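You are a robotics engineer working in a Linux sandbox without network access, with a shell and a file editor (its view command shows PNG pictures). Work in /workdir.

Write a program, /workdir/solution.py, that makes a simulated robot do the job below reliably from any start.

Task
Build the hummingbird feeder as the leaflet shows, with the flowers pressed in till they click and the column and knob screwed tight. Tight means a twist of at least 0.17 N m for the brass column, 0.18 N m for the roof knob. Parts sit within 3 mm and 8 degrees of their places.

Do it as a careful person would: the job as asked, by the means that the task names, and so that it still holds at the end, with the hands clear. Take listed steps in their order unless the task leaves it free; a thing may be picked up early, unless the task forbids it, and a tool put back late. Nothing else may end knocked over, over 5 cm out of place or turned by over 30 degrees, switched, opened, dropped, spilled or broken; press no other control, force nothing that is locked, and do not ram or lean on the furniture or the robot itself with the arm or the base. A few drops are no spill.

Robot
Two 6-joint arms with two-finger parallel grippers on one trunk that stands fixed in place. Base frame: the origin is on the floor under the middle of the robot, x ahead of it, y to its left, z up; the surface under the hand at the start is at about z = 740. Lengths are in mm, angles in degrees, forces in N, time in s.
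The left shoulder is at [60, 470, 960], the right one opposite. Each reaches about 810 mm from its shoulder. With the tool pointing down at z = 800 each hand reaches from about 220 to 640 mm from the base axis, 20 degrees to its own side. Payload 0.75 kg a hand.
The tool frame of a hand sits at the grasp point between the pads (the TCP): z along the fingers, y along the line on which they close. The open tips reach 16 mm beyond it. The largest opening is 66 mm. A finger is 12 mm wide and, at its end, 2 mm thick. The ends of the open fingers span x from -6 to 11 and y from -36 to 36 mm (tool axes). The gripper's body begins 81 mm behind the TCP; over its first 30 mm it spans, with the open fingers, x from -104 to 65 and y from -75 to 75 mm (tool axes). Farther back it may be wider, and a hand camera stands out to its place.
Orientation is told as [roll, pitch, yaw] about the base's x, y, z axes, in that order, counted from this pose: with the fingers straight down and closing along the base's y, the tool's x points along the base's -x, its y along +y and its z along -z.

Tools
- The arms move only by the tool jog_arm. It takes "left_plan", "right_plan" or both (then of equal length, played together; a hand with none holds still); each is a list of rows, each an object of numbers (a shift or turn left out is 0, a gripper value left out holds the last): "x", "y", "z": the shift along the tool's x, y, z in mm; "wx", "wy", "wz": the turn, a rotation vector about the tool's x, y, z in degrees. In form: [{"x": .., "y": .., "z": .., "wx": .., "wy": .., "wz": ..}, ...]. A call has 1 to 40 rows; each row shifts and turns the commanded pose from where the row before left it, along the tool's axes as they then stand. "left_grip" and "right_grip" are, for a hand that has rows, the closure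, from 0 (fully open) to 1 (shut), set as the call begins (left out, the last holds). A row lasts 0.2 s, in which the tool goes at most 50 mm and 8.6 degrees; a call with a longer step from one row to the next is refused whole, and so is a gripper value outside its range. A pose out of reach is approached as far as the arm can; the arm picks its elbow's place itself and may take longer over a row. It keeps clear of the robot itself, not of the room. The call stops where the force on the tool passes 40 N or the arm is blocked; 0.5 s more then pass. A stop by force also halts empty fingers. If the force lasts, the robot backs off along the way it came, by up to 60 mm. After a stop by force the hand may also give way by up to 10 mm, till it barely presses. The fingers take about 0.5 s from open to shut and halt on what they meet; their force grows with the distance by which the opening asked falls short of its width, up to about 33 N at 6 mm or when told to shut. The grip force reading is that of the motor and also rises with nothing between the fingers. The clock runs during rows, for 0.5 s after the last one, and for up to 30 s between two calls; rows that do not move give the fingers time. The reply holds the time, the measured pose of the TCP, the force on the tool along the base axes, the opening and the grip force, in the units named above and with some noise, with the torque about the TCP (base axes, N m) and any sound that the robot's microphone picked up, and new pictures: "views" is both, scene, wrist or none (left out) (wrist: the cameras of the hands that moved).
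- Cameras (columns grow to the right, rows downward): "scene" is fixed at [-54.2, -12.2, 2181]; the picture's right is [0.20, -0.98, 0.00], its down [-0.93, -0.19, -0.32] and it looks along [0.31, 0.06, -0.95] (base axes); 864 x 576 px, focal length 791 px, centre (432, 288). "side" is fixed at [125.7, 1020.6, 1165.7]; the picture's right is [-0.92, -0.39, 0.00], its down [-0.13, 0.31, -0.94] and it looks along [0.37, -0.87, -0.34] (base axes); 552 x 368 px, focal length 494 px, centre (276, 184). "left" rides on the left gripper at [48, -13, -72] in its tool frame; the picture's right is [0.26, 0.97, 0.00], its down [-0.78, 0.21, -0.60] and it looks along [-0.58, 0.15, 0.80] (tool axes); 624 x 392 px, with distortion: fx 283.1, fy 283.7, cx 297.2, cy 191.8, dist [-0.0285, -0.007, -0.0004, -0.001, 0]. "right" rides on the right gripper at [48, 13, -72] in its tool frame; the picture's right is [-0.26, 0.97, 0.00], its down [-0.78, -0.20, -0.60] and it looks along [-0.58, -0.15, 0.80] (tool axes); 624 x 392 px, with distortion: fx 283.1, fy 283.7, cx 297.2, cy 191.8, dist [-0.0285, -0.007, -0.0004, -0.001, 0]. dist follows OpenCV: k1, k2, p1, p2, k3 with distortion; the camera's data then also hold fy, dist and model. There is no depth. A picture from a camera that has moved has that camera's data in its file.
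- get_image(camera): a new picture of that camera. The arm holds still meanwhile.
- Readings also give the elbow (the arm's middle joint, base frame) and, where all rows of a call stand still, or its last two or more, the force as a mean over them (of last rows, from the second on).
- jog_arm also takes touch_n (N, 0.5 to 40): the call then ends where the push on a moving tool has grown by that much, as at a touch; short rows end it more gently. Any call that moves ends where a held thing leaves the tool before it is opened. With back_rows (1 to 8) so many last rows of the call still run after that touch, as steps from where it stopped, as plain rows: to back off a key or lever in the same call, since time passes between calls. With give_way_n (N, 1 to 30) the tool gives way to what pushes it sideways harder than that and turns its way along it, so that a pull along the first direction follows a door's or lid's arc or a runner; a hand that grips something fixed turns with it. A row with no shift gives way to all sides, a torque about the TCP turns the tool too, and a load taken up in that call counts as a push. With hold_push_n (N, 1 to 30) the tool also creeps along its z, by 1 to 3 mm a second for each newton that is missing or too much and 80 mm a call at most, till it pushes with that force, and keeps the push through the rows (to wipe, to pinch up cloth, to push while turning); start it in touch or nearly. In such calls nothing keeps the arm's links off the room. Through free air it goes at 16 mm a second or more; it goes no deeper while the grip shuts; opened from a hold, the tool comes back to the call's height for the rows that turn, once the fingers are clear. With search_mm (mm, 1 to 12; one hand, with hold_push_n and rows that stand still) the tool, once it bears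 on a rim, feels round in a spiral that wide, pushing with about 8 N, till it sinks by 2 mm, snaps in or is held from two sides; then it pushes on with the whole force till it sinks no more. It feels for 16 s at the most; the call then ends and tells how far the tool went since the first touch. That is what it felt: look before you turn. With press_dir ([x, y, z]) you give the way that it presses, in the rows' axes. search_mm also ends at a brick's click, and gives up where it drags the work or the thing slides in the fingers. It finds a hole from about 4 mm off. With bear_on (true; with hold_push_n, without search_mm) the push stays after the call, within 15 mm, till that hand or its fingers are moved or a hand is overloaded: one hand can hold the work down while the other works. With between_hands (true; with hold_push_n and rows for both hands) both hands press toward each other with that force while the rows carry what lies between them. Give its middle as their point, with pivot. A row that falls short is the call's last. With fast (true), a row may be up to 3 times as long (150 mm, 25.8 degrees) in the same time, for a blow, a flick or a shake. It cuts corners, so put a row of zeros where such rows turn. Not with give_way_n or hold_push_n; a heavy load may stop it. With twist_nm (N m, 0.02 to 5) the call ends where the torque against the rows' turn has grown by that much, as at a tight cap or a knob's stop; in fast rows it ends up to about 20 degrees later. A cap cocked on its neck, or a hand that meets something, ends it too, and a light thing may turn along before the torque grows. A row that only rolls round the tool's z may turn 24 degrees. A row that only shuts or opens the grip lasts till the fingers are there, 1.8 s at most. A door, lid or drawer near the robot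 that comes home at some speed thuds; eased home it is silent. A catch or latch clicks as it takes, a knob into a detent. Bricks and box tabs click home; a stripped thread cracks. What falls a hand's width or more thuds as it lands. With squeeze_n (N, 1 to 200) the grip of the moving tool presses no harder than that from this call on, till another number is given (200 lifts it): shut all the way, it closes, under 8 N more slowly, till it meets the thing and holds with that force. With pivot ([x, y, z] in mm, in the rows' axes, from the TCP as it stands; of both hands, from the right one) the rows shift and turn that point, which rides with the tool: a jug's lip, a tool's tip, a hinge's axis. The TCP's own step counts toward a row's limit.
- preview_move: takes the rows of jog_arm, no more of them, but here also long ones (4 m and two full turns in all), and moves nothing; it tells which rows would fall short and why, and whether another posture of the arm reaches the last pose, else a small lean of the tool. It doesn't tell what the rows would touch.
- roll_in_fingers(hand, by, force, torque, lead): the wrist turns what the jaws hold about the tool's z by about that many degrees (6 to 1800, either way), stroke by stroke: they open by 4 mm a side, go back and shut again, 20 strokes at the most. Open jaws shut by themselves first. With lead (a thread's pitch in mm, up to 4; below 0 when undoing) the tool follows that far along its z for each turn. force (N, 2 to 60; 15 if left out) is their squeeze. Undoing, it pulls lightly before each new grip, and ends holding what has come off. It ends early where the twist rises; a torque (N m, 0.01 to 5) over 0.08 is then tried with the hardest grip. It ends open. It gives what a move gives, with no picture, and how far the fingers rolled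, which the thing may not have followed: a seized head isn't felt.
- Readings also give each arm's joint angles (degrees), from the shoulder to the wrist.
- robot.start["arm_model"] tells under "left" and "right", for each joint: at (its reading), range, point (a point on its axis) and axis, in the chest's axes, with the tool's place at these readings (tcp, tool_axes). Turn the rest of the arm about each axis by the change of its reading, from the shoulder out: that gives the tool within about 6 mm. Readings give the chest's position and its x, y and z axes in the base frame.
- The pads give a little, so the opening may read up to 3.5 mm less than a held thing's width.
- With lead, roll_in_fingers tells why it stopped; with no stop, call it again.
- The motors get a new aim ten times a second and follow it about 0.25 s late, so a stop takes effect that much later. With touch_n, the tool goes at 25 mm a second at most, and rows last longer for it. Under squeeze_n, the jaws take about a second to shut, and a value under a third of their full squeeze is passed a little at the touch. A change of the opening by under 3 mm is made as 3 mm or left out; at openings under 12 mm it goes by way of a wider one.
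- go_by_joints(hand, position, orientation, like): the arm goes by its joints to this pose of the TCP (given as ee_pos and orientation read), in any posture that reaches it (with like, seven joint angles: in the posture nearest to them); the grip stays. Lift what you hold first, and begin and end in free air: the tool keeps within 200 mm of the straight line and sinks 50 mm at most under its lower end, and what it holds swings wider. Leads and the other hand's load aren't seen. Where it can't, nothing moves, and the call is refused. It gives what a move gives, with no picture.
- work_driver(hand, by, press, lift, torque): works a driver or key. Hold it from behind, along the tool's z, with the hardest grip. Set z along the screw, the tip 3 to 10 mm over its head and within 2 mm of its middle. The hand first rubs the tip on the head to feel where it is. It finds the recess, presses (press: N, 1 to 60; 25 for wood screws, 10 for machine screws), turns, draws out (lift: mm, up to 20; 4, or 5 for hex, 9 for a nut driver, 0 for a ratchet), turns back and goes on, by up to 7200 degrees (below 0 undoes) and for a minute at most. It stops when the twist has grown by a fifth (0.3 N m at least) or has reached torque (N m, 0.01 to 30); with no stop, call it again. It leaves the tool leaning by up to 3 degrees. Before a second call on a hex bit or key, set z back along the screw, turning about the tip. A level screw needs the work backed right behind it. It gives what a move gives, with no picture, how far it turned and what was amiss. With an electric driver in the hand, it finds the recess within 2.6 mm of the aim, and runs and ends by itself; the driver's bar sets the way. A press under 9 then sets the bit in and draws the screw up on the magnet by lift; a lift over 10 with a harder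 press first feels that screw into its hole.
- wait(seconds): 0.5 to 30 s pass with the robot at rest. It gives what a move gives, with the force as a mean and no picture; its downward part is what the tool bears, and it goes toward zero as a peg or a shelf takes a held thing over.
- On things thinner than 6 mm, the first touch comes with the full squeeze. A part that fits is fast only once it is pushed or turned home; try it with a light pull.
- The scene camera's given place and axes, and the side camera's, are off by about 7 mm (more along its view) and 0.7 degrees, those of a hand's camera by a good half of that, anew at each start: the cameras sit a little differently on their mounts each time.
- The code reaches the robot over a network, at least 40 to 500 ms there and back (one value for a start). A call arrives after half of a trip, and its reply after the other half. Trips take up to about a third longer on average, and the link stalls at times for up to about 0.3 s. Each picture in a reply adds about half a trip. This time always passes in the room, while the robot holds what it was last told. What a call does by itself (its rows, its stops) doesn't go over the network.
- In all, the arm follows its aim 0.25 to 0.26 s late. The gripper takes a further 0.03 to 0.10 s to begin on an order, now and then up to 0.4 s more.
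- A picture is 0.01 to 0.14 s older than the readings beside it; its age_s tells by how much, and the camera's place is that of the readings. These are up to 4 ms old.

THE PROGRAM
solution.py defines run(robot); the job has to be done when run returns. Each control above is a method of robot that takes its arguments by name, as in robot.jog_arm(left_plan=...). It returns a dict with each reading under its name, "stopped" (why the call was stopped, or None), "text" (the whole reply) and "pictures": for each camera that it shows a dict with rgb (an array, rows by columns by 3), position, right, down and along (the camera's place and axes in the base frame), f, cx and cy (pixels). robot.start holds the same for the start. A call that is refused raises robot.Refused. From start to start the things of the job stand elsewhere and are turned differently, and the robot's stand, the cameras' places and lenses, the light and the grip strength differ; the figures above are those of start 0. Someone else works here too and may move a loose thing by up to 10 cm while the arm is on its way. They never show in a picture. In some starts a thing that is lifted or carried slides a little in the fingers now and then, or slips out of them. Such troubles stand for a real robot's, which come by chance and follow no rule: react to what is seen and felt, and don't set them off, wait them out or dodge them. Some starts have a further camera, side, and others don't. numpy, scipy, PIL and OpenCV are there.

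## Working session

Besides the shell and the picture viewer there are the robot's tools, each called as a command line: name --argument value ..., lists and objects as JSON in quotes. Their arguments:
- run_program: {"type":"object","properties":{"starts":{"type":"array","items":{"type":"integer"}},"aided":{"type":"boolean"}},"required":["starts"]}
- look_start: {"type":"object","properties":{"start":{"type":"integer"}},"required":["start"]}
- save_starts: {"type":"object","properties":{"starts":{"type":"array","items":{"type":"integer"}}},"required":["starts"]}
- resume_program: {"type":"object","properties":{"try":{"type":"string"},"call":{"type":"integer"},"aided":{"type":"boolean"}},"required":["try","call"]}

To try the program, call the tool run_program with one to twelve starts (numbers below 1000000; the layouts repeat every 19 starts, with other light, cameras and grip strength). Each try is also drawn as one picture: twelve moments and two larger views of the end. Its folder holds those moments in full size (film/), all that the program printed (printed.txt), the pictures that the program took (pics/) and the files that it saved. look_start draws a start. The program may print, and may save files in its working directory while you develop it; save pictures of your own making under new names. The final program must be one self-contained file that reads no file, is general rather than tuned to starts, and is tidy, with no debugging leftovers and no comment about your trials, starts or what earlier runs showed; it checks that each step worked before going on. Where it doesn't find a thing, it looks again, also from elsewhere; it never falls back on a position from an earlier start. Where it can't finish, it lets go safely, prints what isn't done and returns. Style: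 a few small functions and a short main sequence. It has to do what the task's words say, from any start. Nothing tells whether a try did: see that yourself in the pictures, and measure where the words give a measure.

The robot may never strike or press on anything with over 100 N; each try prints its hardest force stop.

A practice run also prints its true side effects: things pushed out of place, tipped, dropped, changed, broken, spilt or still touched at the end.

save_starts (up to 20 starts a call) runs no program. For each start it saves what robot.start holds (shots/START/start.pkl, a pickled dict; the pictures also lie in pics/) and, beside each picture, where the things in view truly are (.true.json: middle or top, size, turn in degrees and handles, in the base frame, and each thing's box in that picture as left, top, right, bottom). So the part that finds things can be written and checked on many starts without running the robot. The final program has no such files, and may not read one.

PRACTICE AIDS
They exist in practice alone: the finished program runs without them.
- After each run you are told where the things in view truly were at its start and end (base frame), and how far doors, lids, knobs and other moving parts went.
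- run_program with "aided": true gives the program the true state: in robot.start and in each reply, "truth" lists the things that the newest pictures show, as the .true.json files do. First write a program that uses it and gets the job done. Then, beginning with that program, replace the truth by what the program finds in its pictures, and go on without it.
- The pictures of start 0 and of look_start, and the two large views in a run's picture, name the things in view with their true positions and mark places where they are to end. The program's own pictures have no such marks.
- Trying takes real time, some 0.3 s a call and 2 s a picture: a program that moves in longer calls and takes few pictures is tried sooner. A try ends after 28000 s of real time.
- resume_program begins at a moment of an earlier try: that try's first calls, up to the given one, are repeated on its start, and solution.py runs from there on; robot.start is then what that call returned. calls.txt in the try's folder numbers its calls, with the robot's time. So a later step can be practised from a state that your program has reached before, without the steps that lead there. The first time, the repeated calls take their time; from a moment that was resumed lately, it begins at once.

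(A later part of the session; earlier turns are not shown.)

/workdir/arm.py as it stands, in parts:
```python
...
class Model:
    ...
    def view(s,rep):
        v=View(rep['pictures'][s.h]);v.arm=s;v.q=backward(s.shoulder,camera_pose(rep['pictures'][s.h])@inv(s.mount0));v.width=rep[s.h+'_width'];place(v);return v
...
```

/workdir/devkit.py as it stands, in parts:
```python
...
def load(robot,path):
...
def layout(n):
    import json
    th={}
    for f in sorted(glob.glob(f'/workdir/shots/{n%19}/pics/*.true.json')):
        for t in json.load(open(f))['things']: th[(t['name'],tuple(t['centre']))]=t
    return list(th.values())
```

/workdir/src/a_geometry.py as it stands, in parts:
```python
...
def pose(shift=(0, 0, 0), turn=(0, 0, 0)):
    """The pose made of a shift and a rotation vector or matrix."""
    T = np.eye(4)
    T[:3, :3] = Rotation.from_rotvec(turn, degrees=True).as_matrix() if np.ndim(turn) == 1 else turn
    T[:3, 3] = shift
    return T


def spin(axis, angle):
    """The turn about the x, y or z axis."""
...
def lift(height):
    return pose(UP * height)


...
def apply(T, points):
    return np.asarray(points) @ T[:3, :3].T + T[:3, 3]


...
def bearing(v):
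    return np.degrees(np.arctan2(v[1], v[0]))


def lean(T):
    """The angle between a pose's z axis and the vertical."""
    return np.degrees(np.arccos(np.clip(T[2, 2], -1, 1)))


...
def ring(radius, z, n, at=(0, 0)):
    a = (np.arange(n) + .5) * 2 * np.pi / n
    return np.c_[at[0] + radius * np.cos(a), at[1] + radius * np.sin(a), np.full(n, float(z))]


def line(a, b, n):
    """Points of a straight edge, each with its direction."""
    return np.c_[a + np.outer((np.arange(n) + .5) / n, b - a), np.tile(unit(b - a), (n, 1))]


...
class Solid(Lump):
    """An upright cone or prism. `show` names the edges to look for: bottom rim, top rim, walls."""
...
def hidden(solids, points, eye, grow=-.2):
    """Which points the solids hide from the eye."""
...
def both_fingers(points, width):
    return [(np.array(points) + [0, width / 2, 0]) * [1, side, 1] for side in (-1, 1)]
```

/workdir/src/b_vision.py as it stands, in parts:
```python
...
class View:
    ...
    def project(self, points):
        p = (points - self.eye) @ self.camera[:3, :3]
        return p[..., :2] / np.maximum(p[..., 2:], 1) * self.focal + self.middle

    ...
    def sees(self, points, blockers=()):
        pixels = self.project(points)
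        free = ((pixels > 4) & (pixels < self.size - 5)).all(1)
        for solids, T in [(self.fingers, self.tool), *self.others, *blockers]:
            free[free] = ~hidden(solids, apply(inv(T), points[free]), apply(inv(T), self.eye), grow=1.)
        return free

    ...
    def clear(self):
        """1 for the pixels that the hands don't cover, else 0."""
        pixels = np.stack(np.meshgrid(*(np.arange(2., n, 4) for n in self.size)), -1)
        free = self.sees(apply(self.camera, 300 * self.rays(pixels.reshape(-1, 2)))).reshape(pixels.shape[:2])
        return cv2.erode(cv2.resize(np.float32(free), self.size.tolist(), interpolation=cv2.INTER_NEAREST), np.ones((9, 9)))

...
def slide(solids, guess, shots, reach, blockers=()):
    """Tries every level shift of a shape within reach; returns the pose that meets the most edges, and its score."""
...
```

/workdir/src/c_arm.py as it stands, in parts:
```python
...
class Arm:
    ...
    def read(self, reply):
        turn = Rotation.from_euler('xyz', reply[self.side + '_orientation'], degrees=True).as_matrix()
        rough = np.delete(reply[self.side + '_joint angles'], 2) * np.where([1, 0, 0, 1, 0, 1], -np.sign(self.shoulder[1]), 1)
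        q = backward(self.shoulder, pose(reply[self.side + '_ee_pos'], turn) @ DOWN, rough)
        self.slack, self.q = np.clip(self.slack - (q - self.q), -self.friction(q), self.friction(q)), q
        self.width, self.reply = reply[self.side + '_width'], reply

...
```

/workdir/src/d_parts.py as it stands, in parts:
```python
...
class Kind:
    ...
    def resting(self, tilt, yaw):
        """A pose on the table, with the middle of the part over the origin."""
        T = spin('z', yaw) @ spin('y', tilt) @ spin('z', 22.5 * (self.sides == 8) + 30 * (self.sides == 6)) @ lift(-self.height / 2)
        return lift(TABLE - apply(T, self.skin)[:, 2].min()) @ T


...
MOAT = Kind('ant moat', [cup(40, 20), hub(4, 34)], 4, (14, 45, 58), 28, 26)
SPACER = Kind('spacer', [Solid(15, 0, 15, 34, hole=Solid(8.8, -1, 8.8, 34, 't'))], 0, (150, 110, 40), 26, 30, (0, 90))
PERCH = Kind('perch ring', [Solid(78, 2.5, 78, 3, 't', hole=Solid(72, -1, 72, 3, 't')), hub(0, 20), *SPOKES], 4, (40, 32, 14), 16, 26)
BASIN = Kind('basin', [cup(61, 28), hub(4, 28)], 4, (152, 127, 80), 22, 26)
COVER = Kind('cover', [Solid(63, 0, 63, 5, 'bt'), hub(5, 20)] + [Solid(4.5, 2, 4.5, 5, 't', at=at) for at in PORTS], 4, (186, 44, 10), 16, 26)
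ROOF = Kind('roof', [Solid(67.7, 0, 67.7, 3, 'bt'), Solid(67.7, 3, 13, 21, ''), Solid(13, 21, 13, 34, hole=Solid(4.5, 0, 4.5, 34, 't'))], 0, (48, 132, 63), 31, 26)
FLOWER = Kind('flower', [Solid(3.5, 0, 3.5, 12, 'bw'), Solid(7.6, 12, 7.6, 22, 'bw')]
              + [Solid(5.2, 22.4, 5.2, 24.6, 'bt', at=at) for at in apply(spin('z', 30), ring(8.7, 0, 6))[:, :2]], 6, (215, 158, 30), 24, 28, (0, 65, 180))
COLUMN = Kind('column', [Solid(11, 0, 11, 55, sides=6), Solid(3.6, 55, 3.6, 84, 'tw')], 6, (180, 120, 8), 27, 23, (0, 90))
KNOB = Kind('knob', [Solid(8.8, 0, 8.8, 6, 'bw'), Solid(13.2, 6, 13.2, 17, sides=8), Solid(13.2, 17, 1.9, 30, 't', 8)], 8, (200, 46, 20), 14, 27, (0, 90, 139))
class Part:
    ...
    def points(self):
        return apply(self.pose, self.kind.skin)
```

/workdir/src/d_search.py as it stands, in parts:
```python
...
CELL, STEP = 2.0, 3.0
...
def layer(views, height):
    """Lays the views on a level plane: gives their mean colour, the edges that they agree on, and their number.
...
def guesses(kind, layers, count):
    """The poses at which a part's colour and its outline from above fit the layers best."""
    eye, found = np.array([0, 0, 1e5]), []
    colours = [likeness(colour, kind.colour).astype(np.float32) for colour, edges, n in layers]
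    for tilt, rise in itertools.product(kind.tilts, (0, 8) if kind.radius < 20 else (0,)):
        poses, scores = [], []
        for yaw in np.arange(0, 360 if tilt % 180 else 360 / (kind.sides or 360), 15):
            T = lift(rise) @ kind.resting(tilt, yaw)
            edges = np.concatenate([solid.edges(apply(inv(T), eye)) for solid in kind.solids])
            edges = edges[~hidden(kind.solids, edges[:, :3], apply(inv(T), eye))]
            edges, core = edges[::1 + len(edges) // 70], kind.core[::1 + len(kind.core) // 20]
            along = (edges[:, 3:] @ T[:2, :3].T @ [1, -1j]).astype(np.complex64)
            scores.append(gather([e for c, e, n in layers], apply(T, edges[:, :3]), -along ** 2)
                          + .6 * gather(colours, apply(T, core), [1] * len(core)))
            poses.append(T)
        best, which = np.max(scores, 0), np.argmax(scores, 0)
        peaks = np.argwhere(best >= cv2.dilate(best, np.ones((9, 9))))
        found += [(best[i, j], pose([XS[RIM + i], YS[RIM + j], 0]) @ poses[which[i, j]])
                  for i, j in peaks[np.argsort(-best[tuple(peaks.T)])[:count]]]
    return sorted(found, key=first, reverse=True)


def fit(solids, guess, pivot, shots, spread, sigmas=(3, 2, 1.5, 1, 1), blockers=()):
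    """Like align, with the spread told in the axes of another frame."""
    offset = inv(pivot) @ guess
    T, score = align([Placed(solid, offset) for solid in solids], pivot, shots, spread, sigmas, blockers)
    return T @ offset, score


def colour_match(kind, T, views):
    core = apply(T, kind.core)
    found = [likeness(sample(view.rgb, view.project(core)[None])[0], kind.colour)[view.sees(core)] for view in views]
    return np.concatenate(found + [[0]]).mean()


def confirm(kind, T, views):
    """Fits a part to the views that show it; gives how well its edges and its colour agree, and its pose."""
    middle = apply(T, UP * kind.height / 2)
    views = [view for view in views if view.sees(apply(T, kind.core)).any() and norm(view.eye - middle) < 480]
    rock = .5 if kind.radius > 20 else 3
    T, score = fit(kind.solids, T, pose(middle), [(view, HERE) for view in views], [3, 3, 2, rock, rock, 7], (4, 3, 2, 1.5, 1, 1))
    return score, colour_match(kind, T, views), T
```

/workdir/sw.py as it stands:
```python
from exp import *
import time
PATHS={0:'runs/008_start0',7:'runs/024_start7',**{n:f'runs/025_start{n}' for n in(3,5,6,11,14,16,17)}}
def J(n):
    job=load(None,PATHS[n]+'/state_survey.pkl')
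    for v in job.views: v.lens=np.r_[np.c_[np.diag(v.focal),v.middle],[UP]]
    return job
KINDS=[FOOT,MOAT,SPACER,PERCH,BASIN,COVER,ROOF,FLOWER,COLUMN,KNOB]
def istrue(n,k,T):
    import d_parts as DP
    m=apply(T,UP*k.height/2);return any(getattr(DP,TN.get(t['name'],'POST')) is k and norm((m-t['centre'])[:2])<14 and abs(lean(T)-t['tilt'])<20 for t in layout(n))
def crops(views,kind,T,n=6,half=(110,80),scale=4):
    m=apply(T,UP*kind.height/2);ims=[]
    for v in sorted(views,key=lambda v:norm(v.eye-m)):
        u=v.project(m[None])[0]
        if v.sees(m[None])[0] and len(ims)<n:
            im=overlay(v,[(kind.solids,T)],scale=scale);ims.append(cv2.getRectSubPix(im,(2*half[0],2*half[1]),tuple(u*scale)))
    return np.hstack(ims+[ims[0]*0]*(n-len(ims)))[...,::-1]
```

View /workdir/v/m.png

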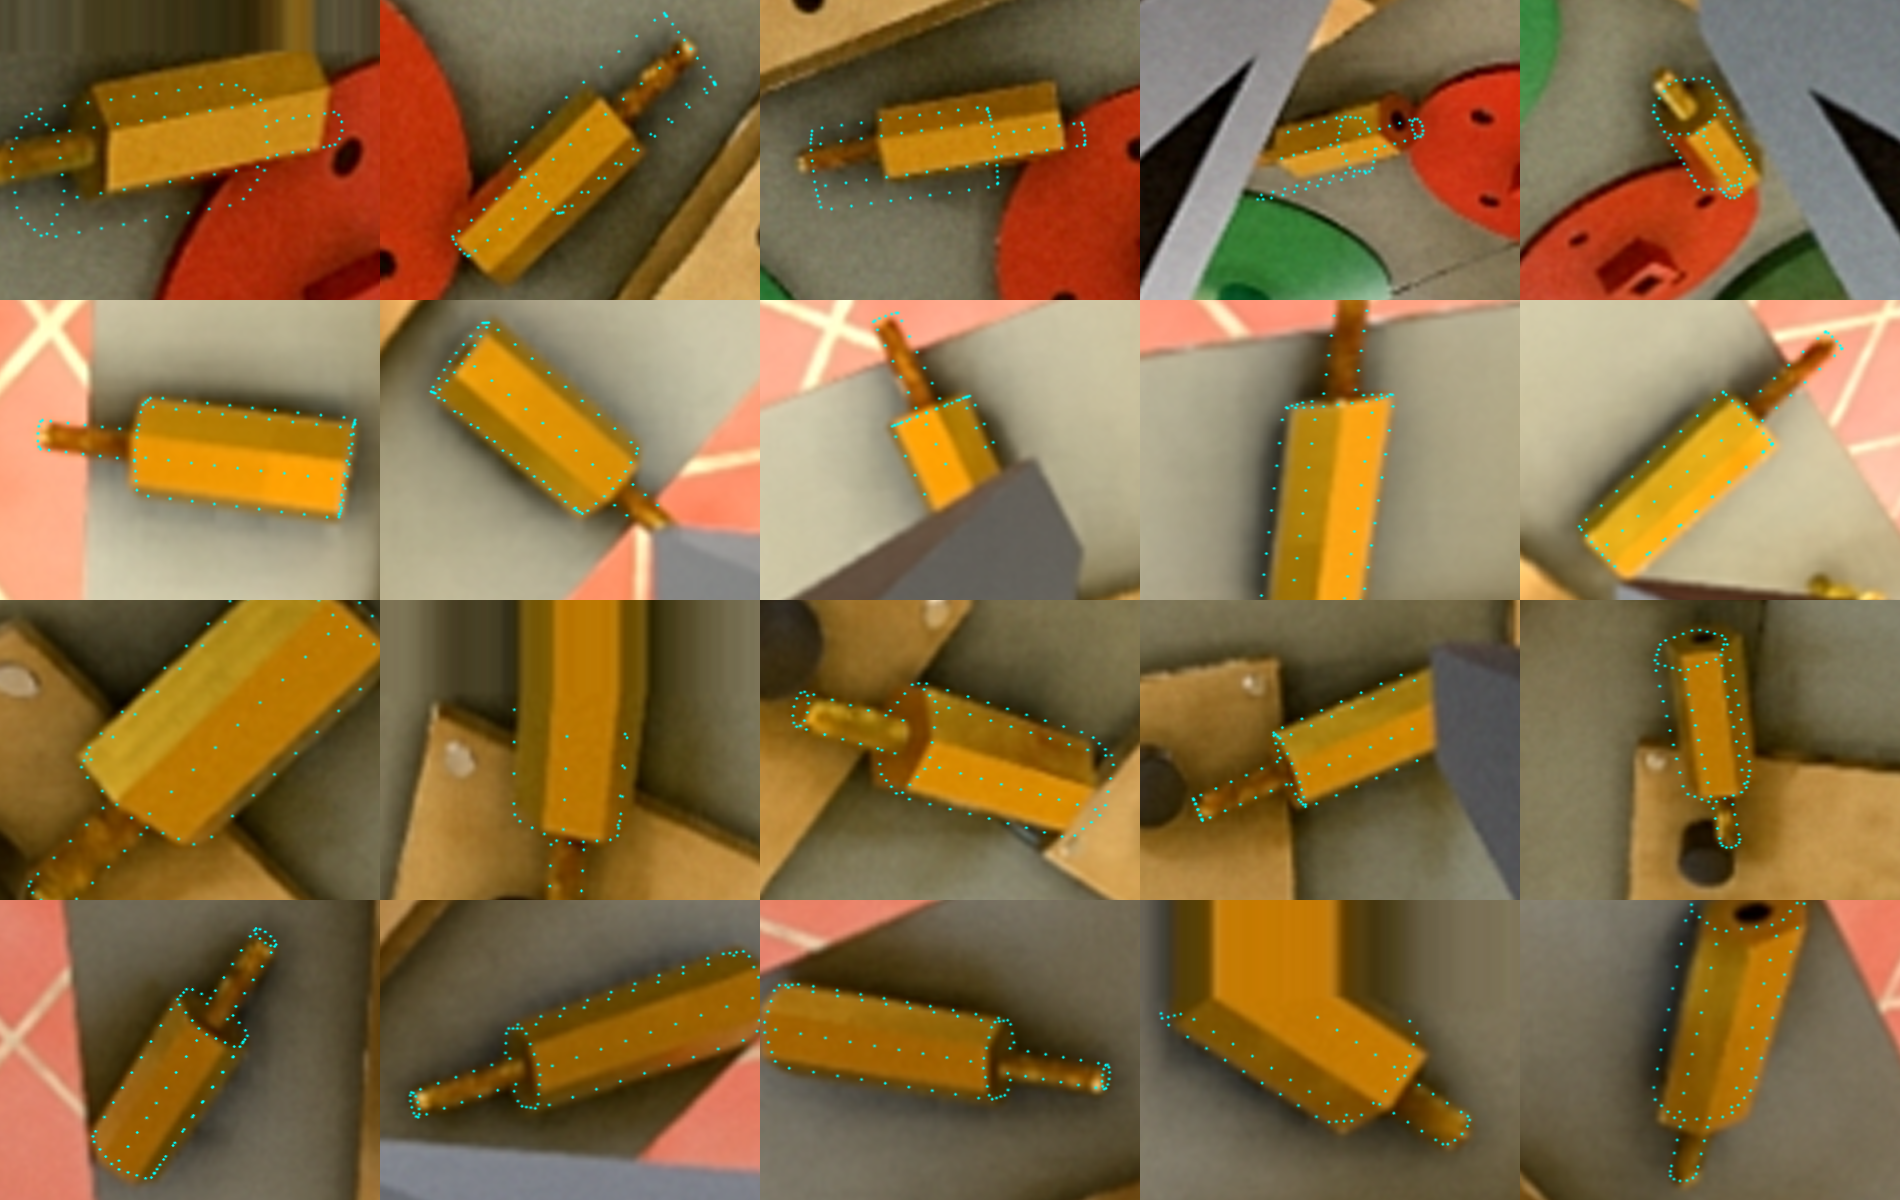

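```bash
cd /workdir; python3 - <<'E'
s=open('src/d_parts.py').read()
a=s.index("        T = spin('z', yaw) @ spin('y', tilt)");b=s.index("        return lift(TABLE")
s=s[:a]+"        T = spin('z', yaw) @ spin('y', tilt) @ lift(-self.height / 2)\n"+s[b:]
s=s.replace("for at in apply(spin('z', 30), ring(8.7, 0, 6))[:, :2]]","for at in ring(8.7, 0, 6)[:, :2]]")
s=s.replace("[Solid(11, 0, 11, 55, sides=6), Solid(3.6, 55, 3.6, 84, 'tw')]","[Solid(11, 0, 11, 55, sides=6), Solid(4, 0, 4, 9, 'b'), Solid(3.5, 55, 3.3, 83.5, 'tw')]")
open('src/d_parts.py','w').write(s)
s=open('src/d_search.py').read()
a=s.index("def confirm")
s=s[:a]+'''def confirm(kind, T, views):
    """Fits a part to the views that show it; gives how well its edges and its colour agree, and its pose."""
    middle = apply(T, UP * kind.height / 2)
    views = [view for view in views if view.sees(apply(T, kind.core)).any() and norm(view.eye - middle) < 480]
    rock = .5 if kind.radius > 20 else 3
    T, score = fit(kind.solids, T, pose(middle), [(view, HERE) for view in views], [3, 3, 2, rock, rock, 7], (4, 3, 2, 1.5, 1, 1))
    return score * min(1, colour_match(kind, T, views) / .6) ** .5, T


def clash(part, others):
    """Whether a part would stand in the same place as one of the others."""
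    mine = apply(part.pose, part.kind.core)
    return any(norm(part.middle() - other.middle()) < min(part.kind.radius, other.kind.radius) + 6
               or (cKDTree(other.points()).query(mine)[0] < 6).mean() > .3 for other in others)


def search(kinds, views, known=()):
    """Finds parts of these kinds in the views, the surest first, away from the known parts."""
    layers, options, found = [layer(views, height) for height in np.arange(0, 46, STEP)], [], list(known)
    for kind in dict.fromkeys(kinds):
        tried = [confirm(kind, T, views) for g, T in guesses(kind, layers, 2 + 2 * kinds.count(kind) + 3 * (kind.radius < 20))
                 if not clash(Part(kind, T), known)]
        options += [(score - .05 * (lean(T) > 20 and kind is not COLUMN), Part(kind, T)) for score, T in tried]
    for score, part in sorted(options, key=first, reverse=True):
        wanted = sum(other.kind is part.kind for other in found[len(known):]) < kinds.count(part.kind)
        part.score = score  # DEV
        if wanted and score > .35 and not clash(part, found):
            found.append(part)
    search.options = options  # DEV
    return found[len(known):]
'''
open('src/d_search.py','w').write(s)
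s=open('src/d_parts.py').read()
s+='''
    def middle(self):
        return apply(self.pose, UP * self.kind.height / 2)
'''
open('src/d_parts.py','w').write(s)
E
cat > t3.py <<'E'
from sw import *
for n in map(int,sys.argv[1:]):
    job=J(n);t=time.time();F=search(KINDS+[FLOWER]*3,job.views)
    print(n,*['%s%s %.2f'%('' if istrue(n,p.kind,p.pose) else 'WRONG ',p.kind.name[:4],p.score) for p in F],len(F),'t %.0f'%(time.time()-t))
    rest=sorted([(s,p) for s,p in search.options if not clash(p,F)],key=first,reverse=True)[:6]
    print('    else',*['%s%s %.2f(%d)'%('*'*istrue(n,p.kind,p.pose),p.kind.name[:4],s,lean(p.pose)) for s,p in rest])
    rest=sorted([(s,p) for s,p in search.options if clash(p,F) and not istrue(n,p.kind,p.pose)],key=first,reverse=True)[:6]
    print('    rivals',*['%s %.2f(%d)'%(p.kind.name[:4],s,lean(p.pose)) for s,p in rest])
    job.parts=F;pickle.dump([(p.kind.name,p.pose) for p in F],open(f'/tmp/F{n}.pkl','wb'))
E
python3 t3.py 17 3 14 0 7 > /tmp/o1 & python3 t3.py 5 16 11 6 > /tmp/o5; wait; cat /tmp/o1 /tmp/o5
```

```text
17 cove 0.89 spac 0.86 basi 0.84 roof 0.81 colu 0.77 knob 0.75 flow 0.74 flow 0.73 flow 0.72 flow 0.70 perc 0.66 ant  0.65 12 t 23
    else colu 0.68(92) spac 0.50(0) colu 0.46(91) spac 0.43(99) spac 0.42(97) spac 0.42(97)
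    rivals colu 0.56(92) flow 0.52(3) knob 0.51(144) knob 0.48(5) knob 0.48(86) flow 0.48(72)
3 cove 0.86 spac 0.82 perc 0.76 roof 0.75 colu 0.70 knob 0.68 flow 0.67 flow 0.60 ant  0.58 foot 0.56 WRONG flow 0.51 basi 0.49 flow 0.49 13 t 24
    else colu 0.62(87) colu 0.61(85) flow 0.34(76) colu 0.33(2) flow 0.33(1) colu 0.32(6)
    rivals flow 0.51(176) flow 0.49(6) colu 0.47(84) colu 0.46(88) knob 0.45(136) flow 0.45(176)
14 spac 0.87 basi 0.86 roof 0.82 perc 0.78 colu 0.74 flow 0.73 knob 0.73 flow 0.72 flow 0.71 flow 0.70 ant  0.68 cove 0.67 foot 0.43 13 t 24
    else spac 0.55(94) spac 0.54(95) spac 0.51(2) spac 0.51(95) spac 0.51(90) spac 0.50(90)
    rivals colu 0.68(96) flow 0.62(67) flow 0.60(67) colu 0.59(87) flow 0.55(67) knob 0.50(137)
0 cove 0.86 spac 0.80 basi 0.79 roof 0.77 perc 0.74 colu 0.72 knob 0.72 flow 0.69 flow 0.68 flow 0.67 flow 0.66 ant  0.58 WRONG foot 0.37 13 t 23
    else colu 0.59(89) spac 0.46(103) flow 0.40(74) colu 0.37(1) spac 0.37(94) spac 0.37(97)
    rivals colu 0.59(91) colu 0.58(89) knob 0.54(140) colu 0.52(88) flow 0.47(59) flow 0.45(58)
7 cove 0.82 basi 0.81 spac 0.81 roof 0.75 colu 0.71 knob 0.71 perc 0.71 flow 0.68 flow 0.68 ant  0.68 flow 0.66 flow 0.63 foot 0.38 13 t 20
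    else spac 0.49(93) spac 0.48(96) spac 0.47(94) spac 0.47(5) spac 0.47(95) spac 0.46(4)
    rivals knob 0.51(144) colu 0.46(91) colu 0.44(93) flow 0.43(74) flow 0.42(72) flow 0.41(59)
5 cove 0.85 spac 0.79 roof 0.74 basi 0.74 colu 0.71 flow 0.71 flow 0.70 flow 0.68 knob 0.67 ant  0.67 perc 0.66 flow 0.57 foot 0.39 13 t 22
    else colu 0.64(87) spac 0.49(90) spac 0.48(92) spac 0.48(93) colu 0.47(90) spac 0.47(92)
    rivals knob 0.49(137) knob 0.49(140) knob 0.46(83) flow 0.45(3) knob 0.44(2) flow 0.43(174)
16 basi 0.89 perc 0.78 spac 0.70 ant  0.67 flow 0.65 colu 0.63 cove 0.62 roof 0.61 flow 0.53 knob 0.50 flow 0.44 flow 0.39 12 t 24
    else spac 0.51(1) spac 0.49(92) spac 0.46(93) spac 0.46(94) spac 0.44(92) spac 0.44(91)
    rivals colu 0.57(87) colu 0.55(89) flow 0.53(68) flow 0.50(69) knob 0.44(90) flow 0.43(177)
11 basi 0.81 cove 0.81 spac 0.80 roof 0.73 perc 0.73 colu 0.71 knob 0.69 flow 0.65 flow 0.65 ant  0.62 flow 0.61 flow 0.60 12 t 24
    else colu 0.59(89) spac 0.48(2) spac 0.46(96) spac 0.46(89) spac 0.45(96) spac 0.44(95)
    rivals knob 0.47(140) knob 0.45(83) knob 0.44(2) knob 0.43(139) knob 0.43(2) knob 0.41(96)
6 cove 0.86 basi 0.84 spac 0.83 perc 0.81 colu 0.80 roof 0.80 ant  0.69 flow 0.68 knob 0.67 flow 0.65 flow 0.62 flow 0.48 foot 0.41 13 t 23
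    else colu 0.62(89) colu 0.61(86) spac 0.53(1) spac 0.47(1) spac 0.44(95) spac 0.43(93)
    rivals knob 0.47(4) flow 0.47(68) knob 0.46(4) knob 0.46(141) knob 0.46(2) flow 0.45(68)
```

```bash
cd /workdir; cat > t4.py <<'E'
from sw import *
rows=[]
for n in (17,0,16):
    job=J(n);L=[layer(job.views,h) for h in np.arange(0,46,STEP)]
    G=guesses(FOOT,L,3);print(n,[(round(g,2),T[:2,3],round(bearing(T[:,0]))) for g,T in G],[(t['centre'],t['yaw']%90) for t in layout(n) if 'foot' in t['name']])
    R=[confirm(FOOT,G[0][1]@spin('z',a),job.views) for a in range(0,90,15)];print([(round(s,2),round(bearing(T[:,0]))) for s,T in R])
    s,T=max(R,key=first);print(s,T[:3,3],colour_match(FOOT,T,job.views))
    rows.append(crops(job.views,FOOT,T,5,(190,190),2))
    for a in job.arms: print(a.errors)
cv2.imwrite('v/m.png',np.vstack(rows))
E
python3 t4.py
```

```text
17 [(np.float32(0.74), array([506., -84.]), 75), (np.float32(0.37), array([502., 122.]), 0), (np.float32(0.37), array([ 560., -588.]), 45)] [([516.0, -93.0, 824.0], 86.0)]
[(np.float64(0.34), 68), (np.float64(0.32), 90), (np.float64(0.34), 121), (np.float64(0.35), 128), (np.float64(0.34), 134), (np.float64(0.34), 154)]
0.3544143920959564 [507.69 -85.52 741.19] 0.630270449122146
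[ 0.59  0.2  -0.52 -0.76  1.08  2.3  -0.83 -3.32  3.75 -0.   -0.44 -0.59  0.11  0.34 -0.91]
[ 0.24 -0.12 -0.19  0.51 -1.1   3.08  2.74  0.17 -2.47 -0.22 -0.42 -0.26 -0.11 -0.34  0.91]
0 [(np.float32(0.76), array([528.,  28.]), 0), (np.float32(0.47), array([548., 186.]), 15), (np.float32(0.43), array([ 556., -600.]), 75)] [([535.0, 43.0, 824.0], 0.0)]
[(np.float64(0.37), -1), (np.float64(0.36), 15), (np.float64(0.36), 22), (np.float64(0.31), 54), (np.float64(0.34), 70), (np.float64(0.37), 78)]
0.3700817952583793 [532.3   30.98 739.69] 0.594658643512952
[ 1.4  -0.09 -0.44 -7.02 -1.51 -1.48 -4.91 -3.13 -1.2   0.04  0.15 -0.06  1.49  2.91  1.77]
[-0.85 -0.2  -0.32  0.05  2.07 -2.61 -4.1  -1.01 -0.82  0.09 -0.32  0.05 -1.49 -2.91 -1.77]
16 [(np.float32(0.75), array([464.,   0.]), 45), (np.float32(0.7), array([456., -16.]), 60), (np.float32(0.44), array([ 504., -584.]), 30)] [([479.0, 1.0, 824.0], 12.0)]
[(np.float64(0.35), 45), (np.float64(0.35), 50), (np.float64(0.37), 58), (np.float64(0.35), 86), (np.float64(0.35), 107), (np.float64(0.37), 119)]
0.36974958805761843 [469.12  -1.18 739.94] 0.5863046854983387
[ 0.33  0.06 -0.09 -0.67  0.57 -0.68 -5.16 -2.54  2.69  0.23 -0.07  0.11 -0.16 -2.12  2.32]
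[-0.07  0.4  -0.33 -1.42  1.64 -2.36 -5.39  1.91  6.65  0.11  0.34  0.63  0.16  2.12 -2.32]
```

View /workdir/v/m.png

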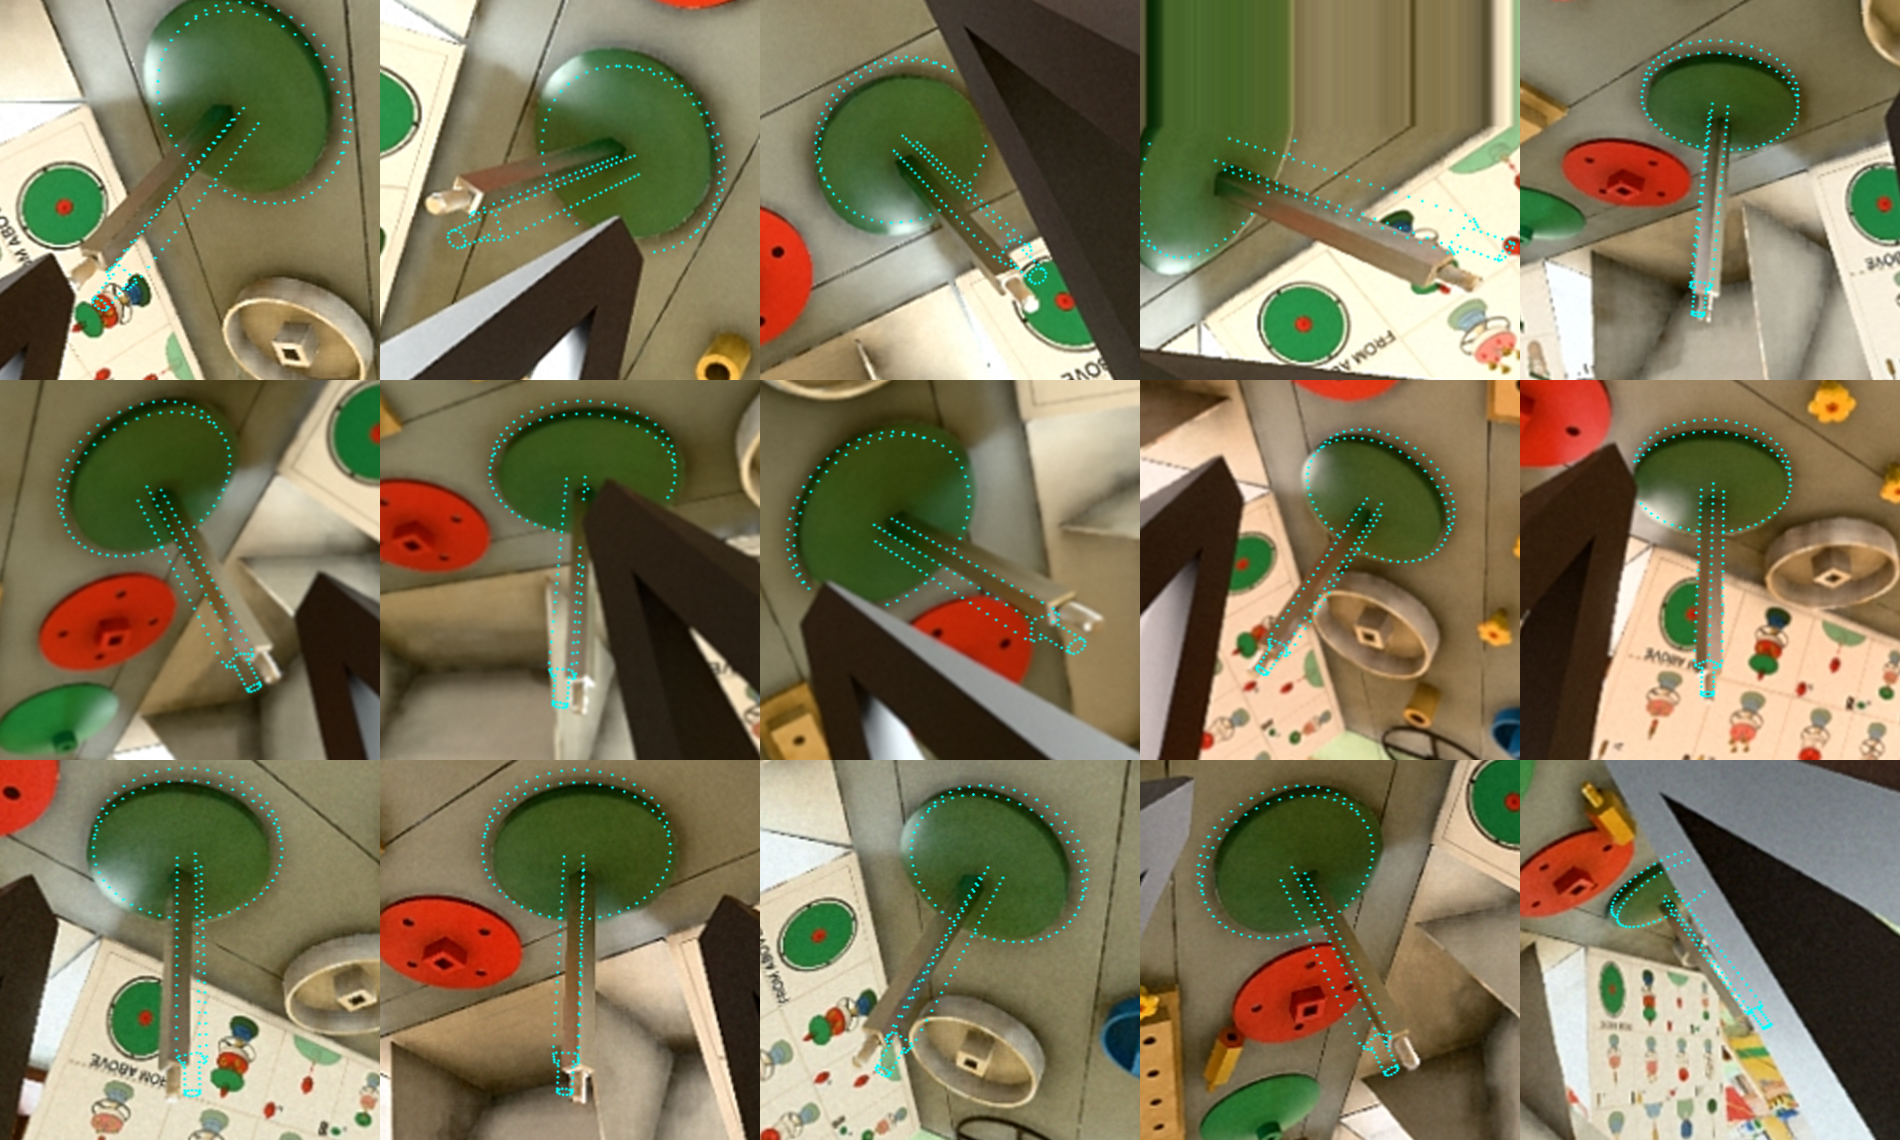

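```bash
cd /workdir; python3 - <<'E'
s=open('src/d_search.py').read()
s=s.replace("""            edges = edges[~hidden(kind.solids, edges[:, :3], apply(inv(T), eye))]
""","""            level = (np.abs(edges[:, 3:] @ T[2, :3]) < .7) & (apply(T, edges[:, :3])[:, 2] < TABLE + 45)
            edges = edges[level & ~hidden(kind.solids, edges[:, :3], apply(inv(T), eye))]
""")
s=s.replace("kind.core[::1 + len(kind.core) // 20]","kind.core[kind.core[:, 2] < 80][::1 + len(kind.core) // 20]")
open('src/d_search.py','w').write(s)
E
cat > t4.py <<'E'
from sw import *
import d_parts as DP
KN={k.name:k for k in KINDS}
for n in (16,3,17):
    job=J(n);F=[Part(KN[k],T) for k,T in pickle.load(open(f'/tmp/F{n}.pkl','rb')) if k!='foot']
    print('start',n)
    for i,v in enumerate(job.views):
        out=[]
        for p in F:
            if p.kind in(COVER,ROOF,BASIN,SPACER,PERCH,MOAT,KNOB) and v.sees(apply(p.pose,p.kind.core)).mean()>.6 and norm(v.eye-p.middle())<450:
                T,s=slide(p.kind.solids,p.pose,[(v,HERE)],8);T,s=fit(p.kind.solids,T,pose(p.middle()),[(v,HERE)],[3,3,.01,.01,.01,.01]);out.append('%s %4.1f %4.1f'%(p.kind.name[:3],*(T-p.pose)[:2,3]))
        if n==16 or i>8: print(' ',i,v.q.round(),' | '.join(out))
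E
python3 t4.py
```

```text
start 16
  0 [-56.   6. 104.  -0.  50.   0.] bas  0.2 -0.1 | spa -0.1 -0.3
  1 [-48.   3. 107.  19.  49.  39.] ant -0.2 -0.1
  2 [-39.  13.  83. -19.  88. -46.] bas  0.0  0.1 | spa  0.0  0.2 | ant  0.1  0.3
  3 [-47.  12.  84.  18.  82.  89.] bas -0.1  0.1 | spa -0.6  0.6 | ant -0.3  0.3
  4 [-16. -16. 131. -21.  43.  -8.] bas -0.2  0.1 | per  0.1  0.2
  5 [ -36.   13.   85.   -1.   92. -111.] 
  6 [ 31.   2. 112. -24.  75.  89.] per -0.1 -0.2
  7 [-29.  -5. 115.  23.  64. -88.] per  0.0 -0.2
  8 [  9. -12. 113.   0.  88.  13.] 
  9 [ 56.   4. 105.  -1.  51.   1.] spa  1.0  0.1 | ant  0.5 -0.8 | cov  0.1  0.6
  10 [ 49.   3. 107. -19.  48. -39.] ant  0.2  1.1 | cov  1.2  1.1
  11 [39. 13. 82. 20. 88. 45.] spa -0.3 -0.3 | ant  0.1 -0.5 | cov -1.2 -1.4 | kno  1.3 -0.5
  12 [ 47.  12.  85. -18.  82. -89.] spa  1.7  4.3 | cov  0.2  3.4 | kno  1.8  3.1
  13 [ 16. -16. 131.  20.  43.   8.] cov -2.4 -4.5 | roo -0.4 -0.2
  14 [ 36.  13.  84.   2.  92. 111.] kno -2.0  1.3
  15 [-31.   2. 113.  25.  75. -89.] roo  0.0 -0.4 | kno  0.4 -3.9
  16 [ 28.  -4. 115. -23.  65.  87.] 
  17 [ -9. -12. 113.  -0.  88. -13.] kno -0.0  0.1
start 3
  9 [ 56.   4. 105.  -1.  51.   1.] cov -0.1 -0.2 | spa -0.4 -0.1
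  10 [ 49.   3. 107. -20.  49. -39.] cov -0.1  0.0
  11 [39. 13. 83. 19. 88. 46.] cov  0.3 -0.5 | spa  0.2 -0.2 | roo -0.1 -0.7 | kno  0.1 -0.5
  12 [ 48.  11.  85. -18.  82. -88.] cov -0.0  0.4 | spa  0.7  0.7 | kno -0.5  0.7
  13 [ 16. -16. 131.  21.  43.   8.] cov -0.0  0.0 | roo -0.3 -0.4 | kno -0.0 -0.3
  14 [ 37.  13.  84.   1.  93. 111.] roo  0.7  0.2 | kno  0.1  0.1
  15 [-31.   1. 113.  24.  75. -89.] kno  0.1  0.2
  16 [ 29.  -4. 116. -23.  64.  87.] 
  17 [ -9. -12. 112.  -0.  88. -13.] 
start 17
  9 [ 56.   5. 105.  -1.  51.   1.] cov -0.1 -0.3 | spa  0.0 -0.2 | kno  0.1 -0.2
  10 [ 49.   3. 107. -20.  49. -39.] kno  0.1 -0.5
  11 [39. 13. 83. 20. 88. 45.] cov  0.2  0.1 | kno  0.5  0.7
  12 [ 47.  12.  85. -18.  82. -89.] spa  0.1  0.3 | kno -0.0  0.6
  13 [ 16. -16. 131.  21.  42.   9.] cov  0.1  0.0 | roo -0.1 -0.1
  14 [ 36.  13.  84.   2.  93. 111.] cov  0.0  0.1
  15 [-31.   1. 113.  25.  74. -90.] roo  0.5  0.0
  16 [ 29.  -4. 116. -23.  64.  88.] roo -0.3  0.0
  17 [ -9. -12. 113.  -0.  88. -13.] roo  0.1  0.2
```

```bash
cd /workdir; cat > t4.py <<'E'
from sw import *
ims=[]
for n,k in ((16,1),(16,0),(3,1),(17,1)):
    job=J(n);arm=job.arms[k];V=[v for v in job.views if v.arm is arm]
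    still=copy.copy(V[0]);still.rgb=np.median([v.rgb for v in V],0).astype(np.uint8)
    edges = np.concatenate([line(*ends, n) for a, b, n in FINGER_EDGES for ends in both_fingers([a, b], 66)])
    im=still.rgb.copy()*(.6+.4*V[0].clear[...,None]);im=cv2.resize(im.astype(np.uint8),None,fx=1.5,fy=1.5)
    for u in still.project(apply(still.tool,edges[:,:3])): cv2.circle(im,tuple((u*1.5).astype(int)),2,(0,255,255),-1)
    ims.append(im[...,::-1]);print(arm.errors[6:12],arm.stated_mount[:3,3],V[0].focal,V[0].middle,arm.width)
cv2.imwrite('v/m.png',np.vstack([np.hstack(ims[:2]),np.hstack(ims[2:])]))
E
python3 t4.py
```

```text
[-5.39  1.91  6.65  0.11  0.34  0.63] [ 48.78  12.41 -72.03] [283.1 283.7] [297.2 191.8] 65.9
[-5.16 -2.54  2.69  0.23 -0.07  0.11] [ 48.48 -13.21 -72.71] [283.1 283.7] [297.2 191.8] 65.9
[-5.36 -1.49  3.36  0.06  0.27 -0.11] [ 48.65  12.76 -71.86] [283.1 283.7] [297.2 191.8] 65.9
[ 2.74  0.17 -2.47 -0.22 -0.42 -0.26] [ 48.33  12.53 -71.94] [283.1 283.7] [297.2 191.8] 66.0
```

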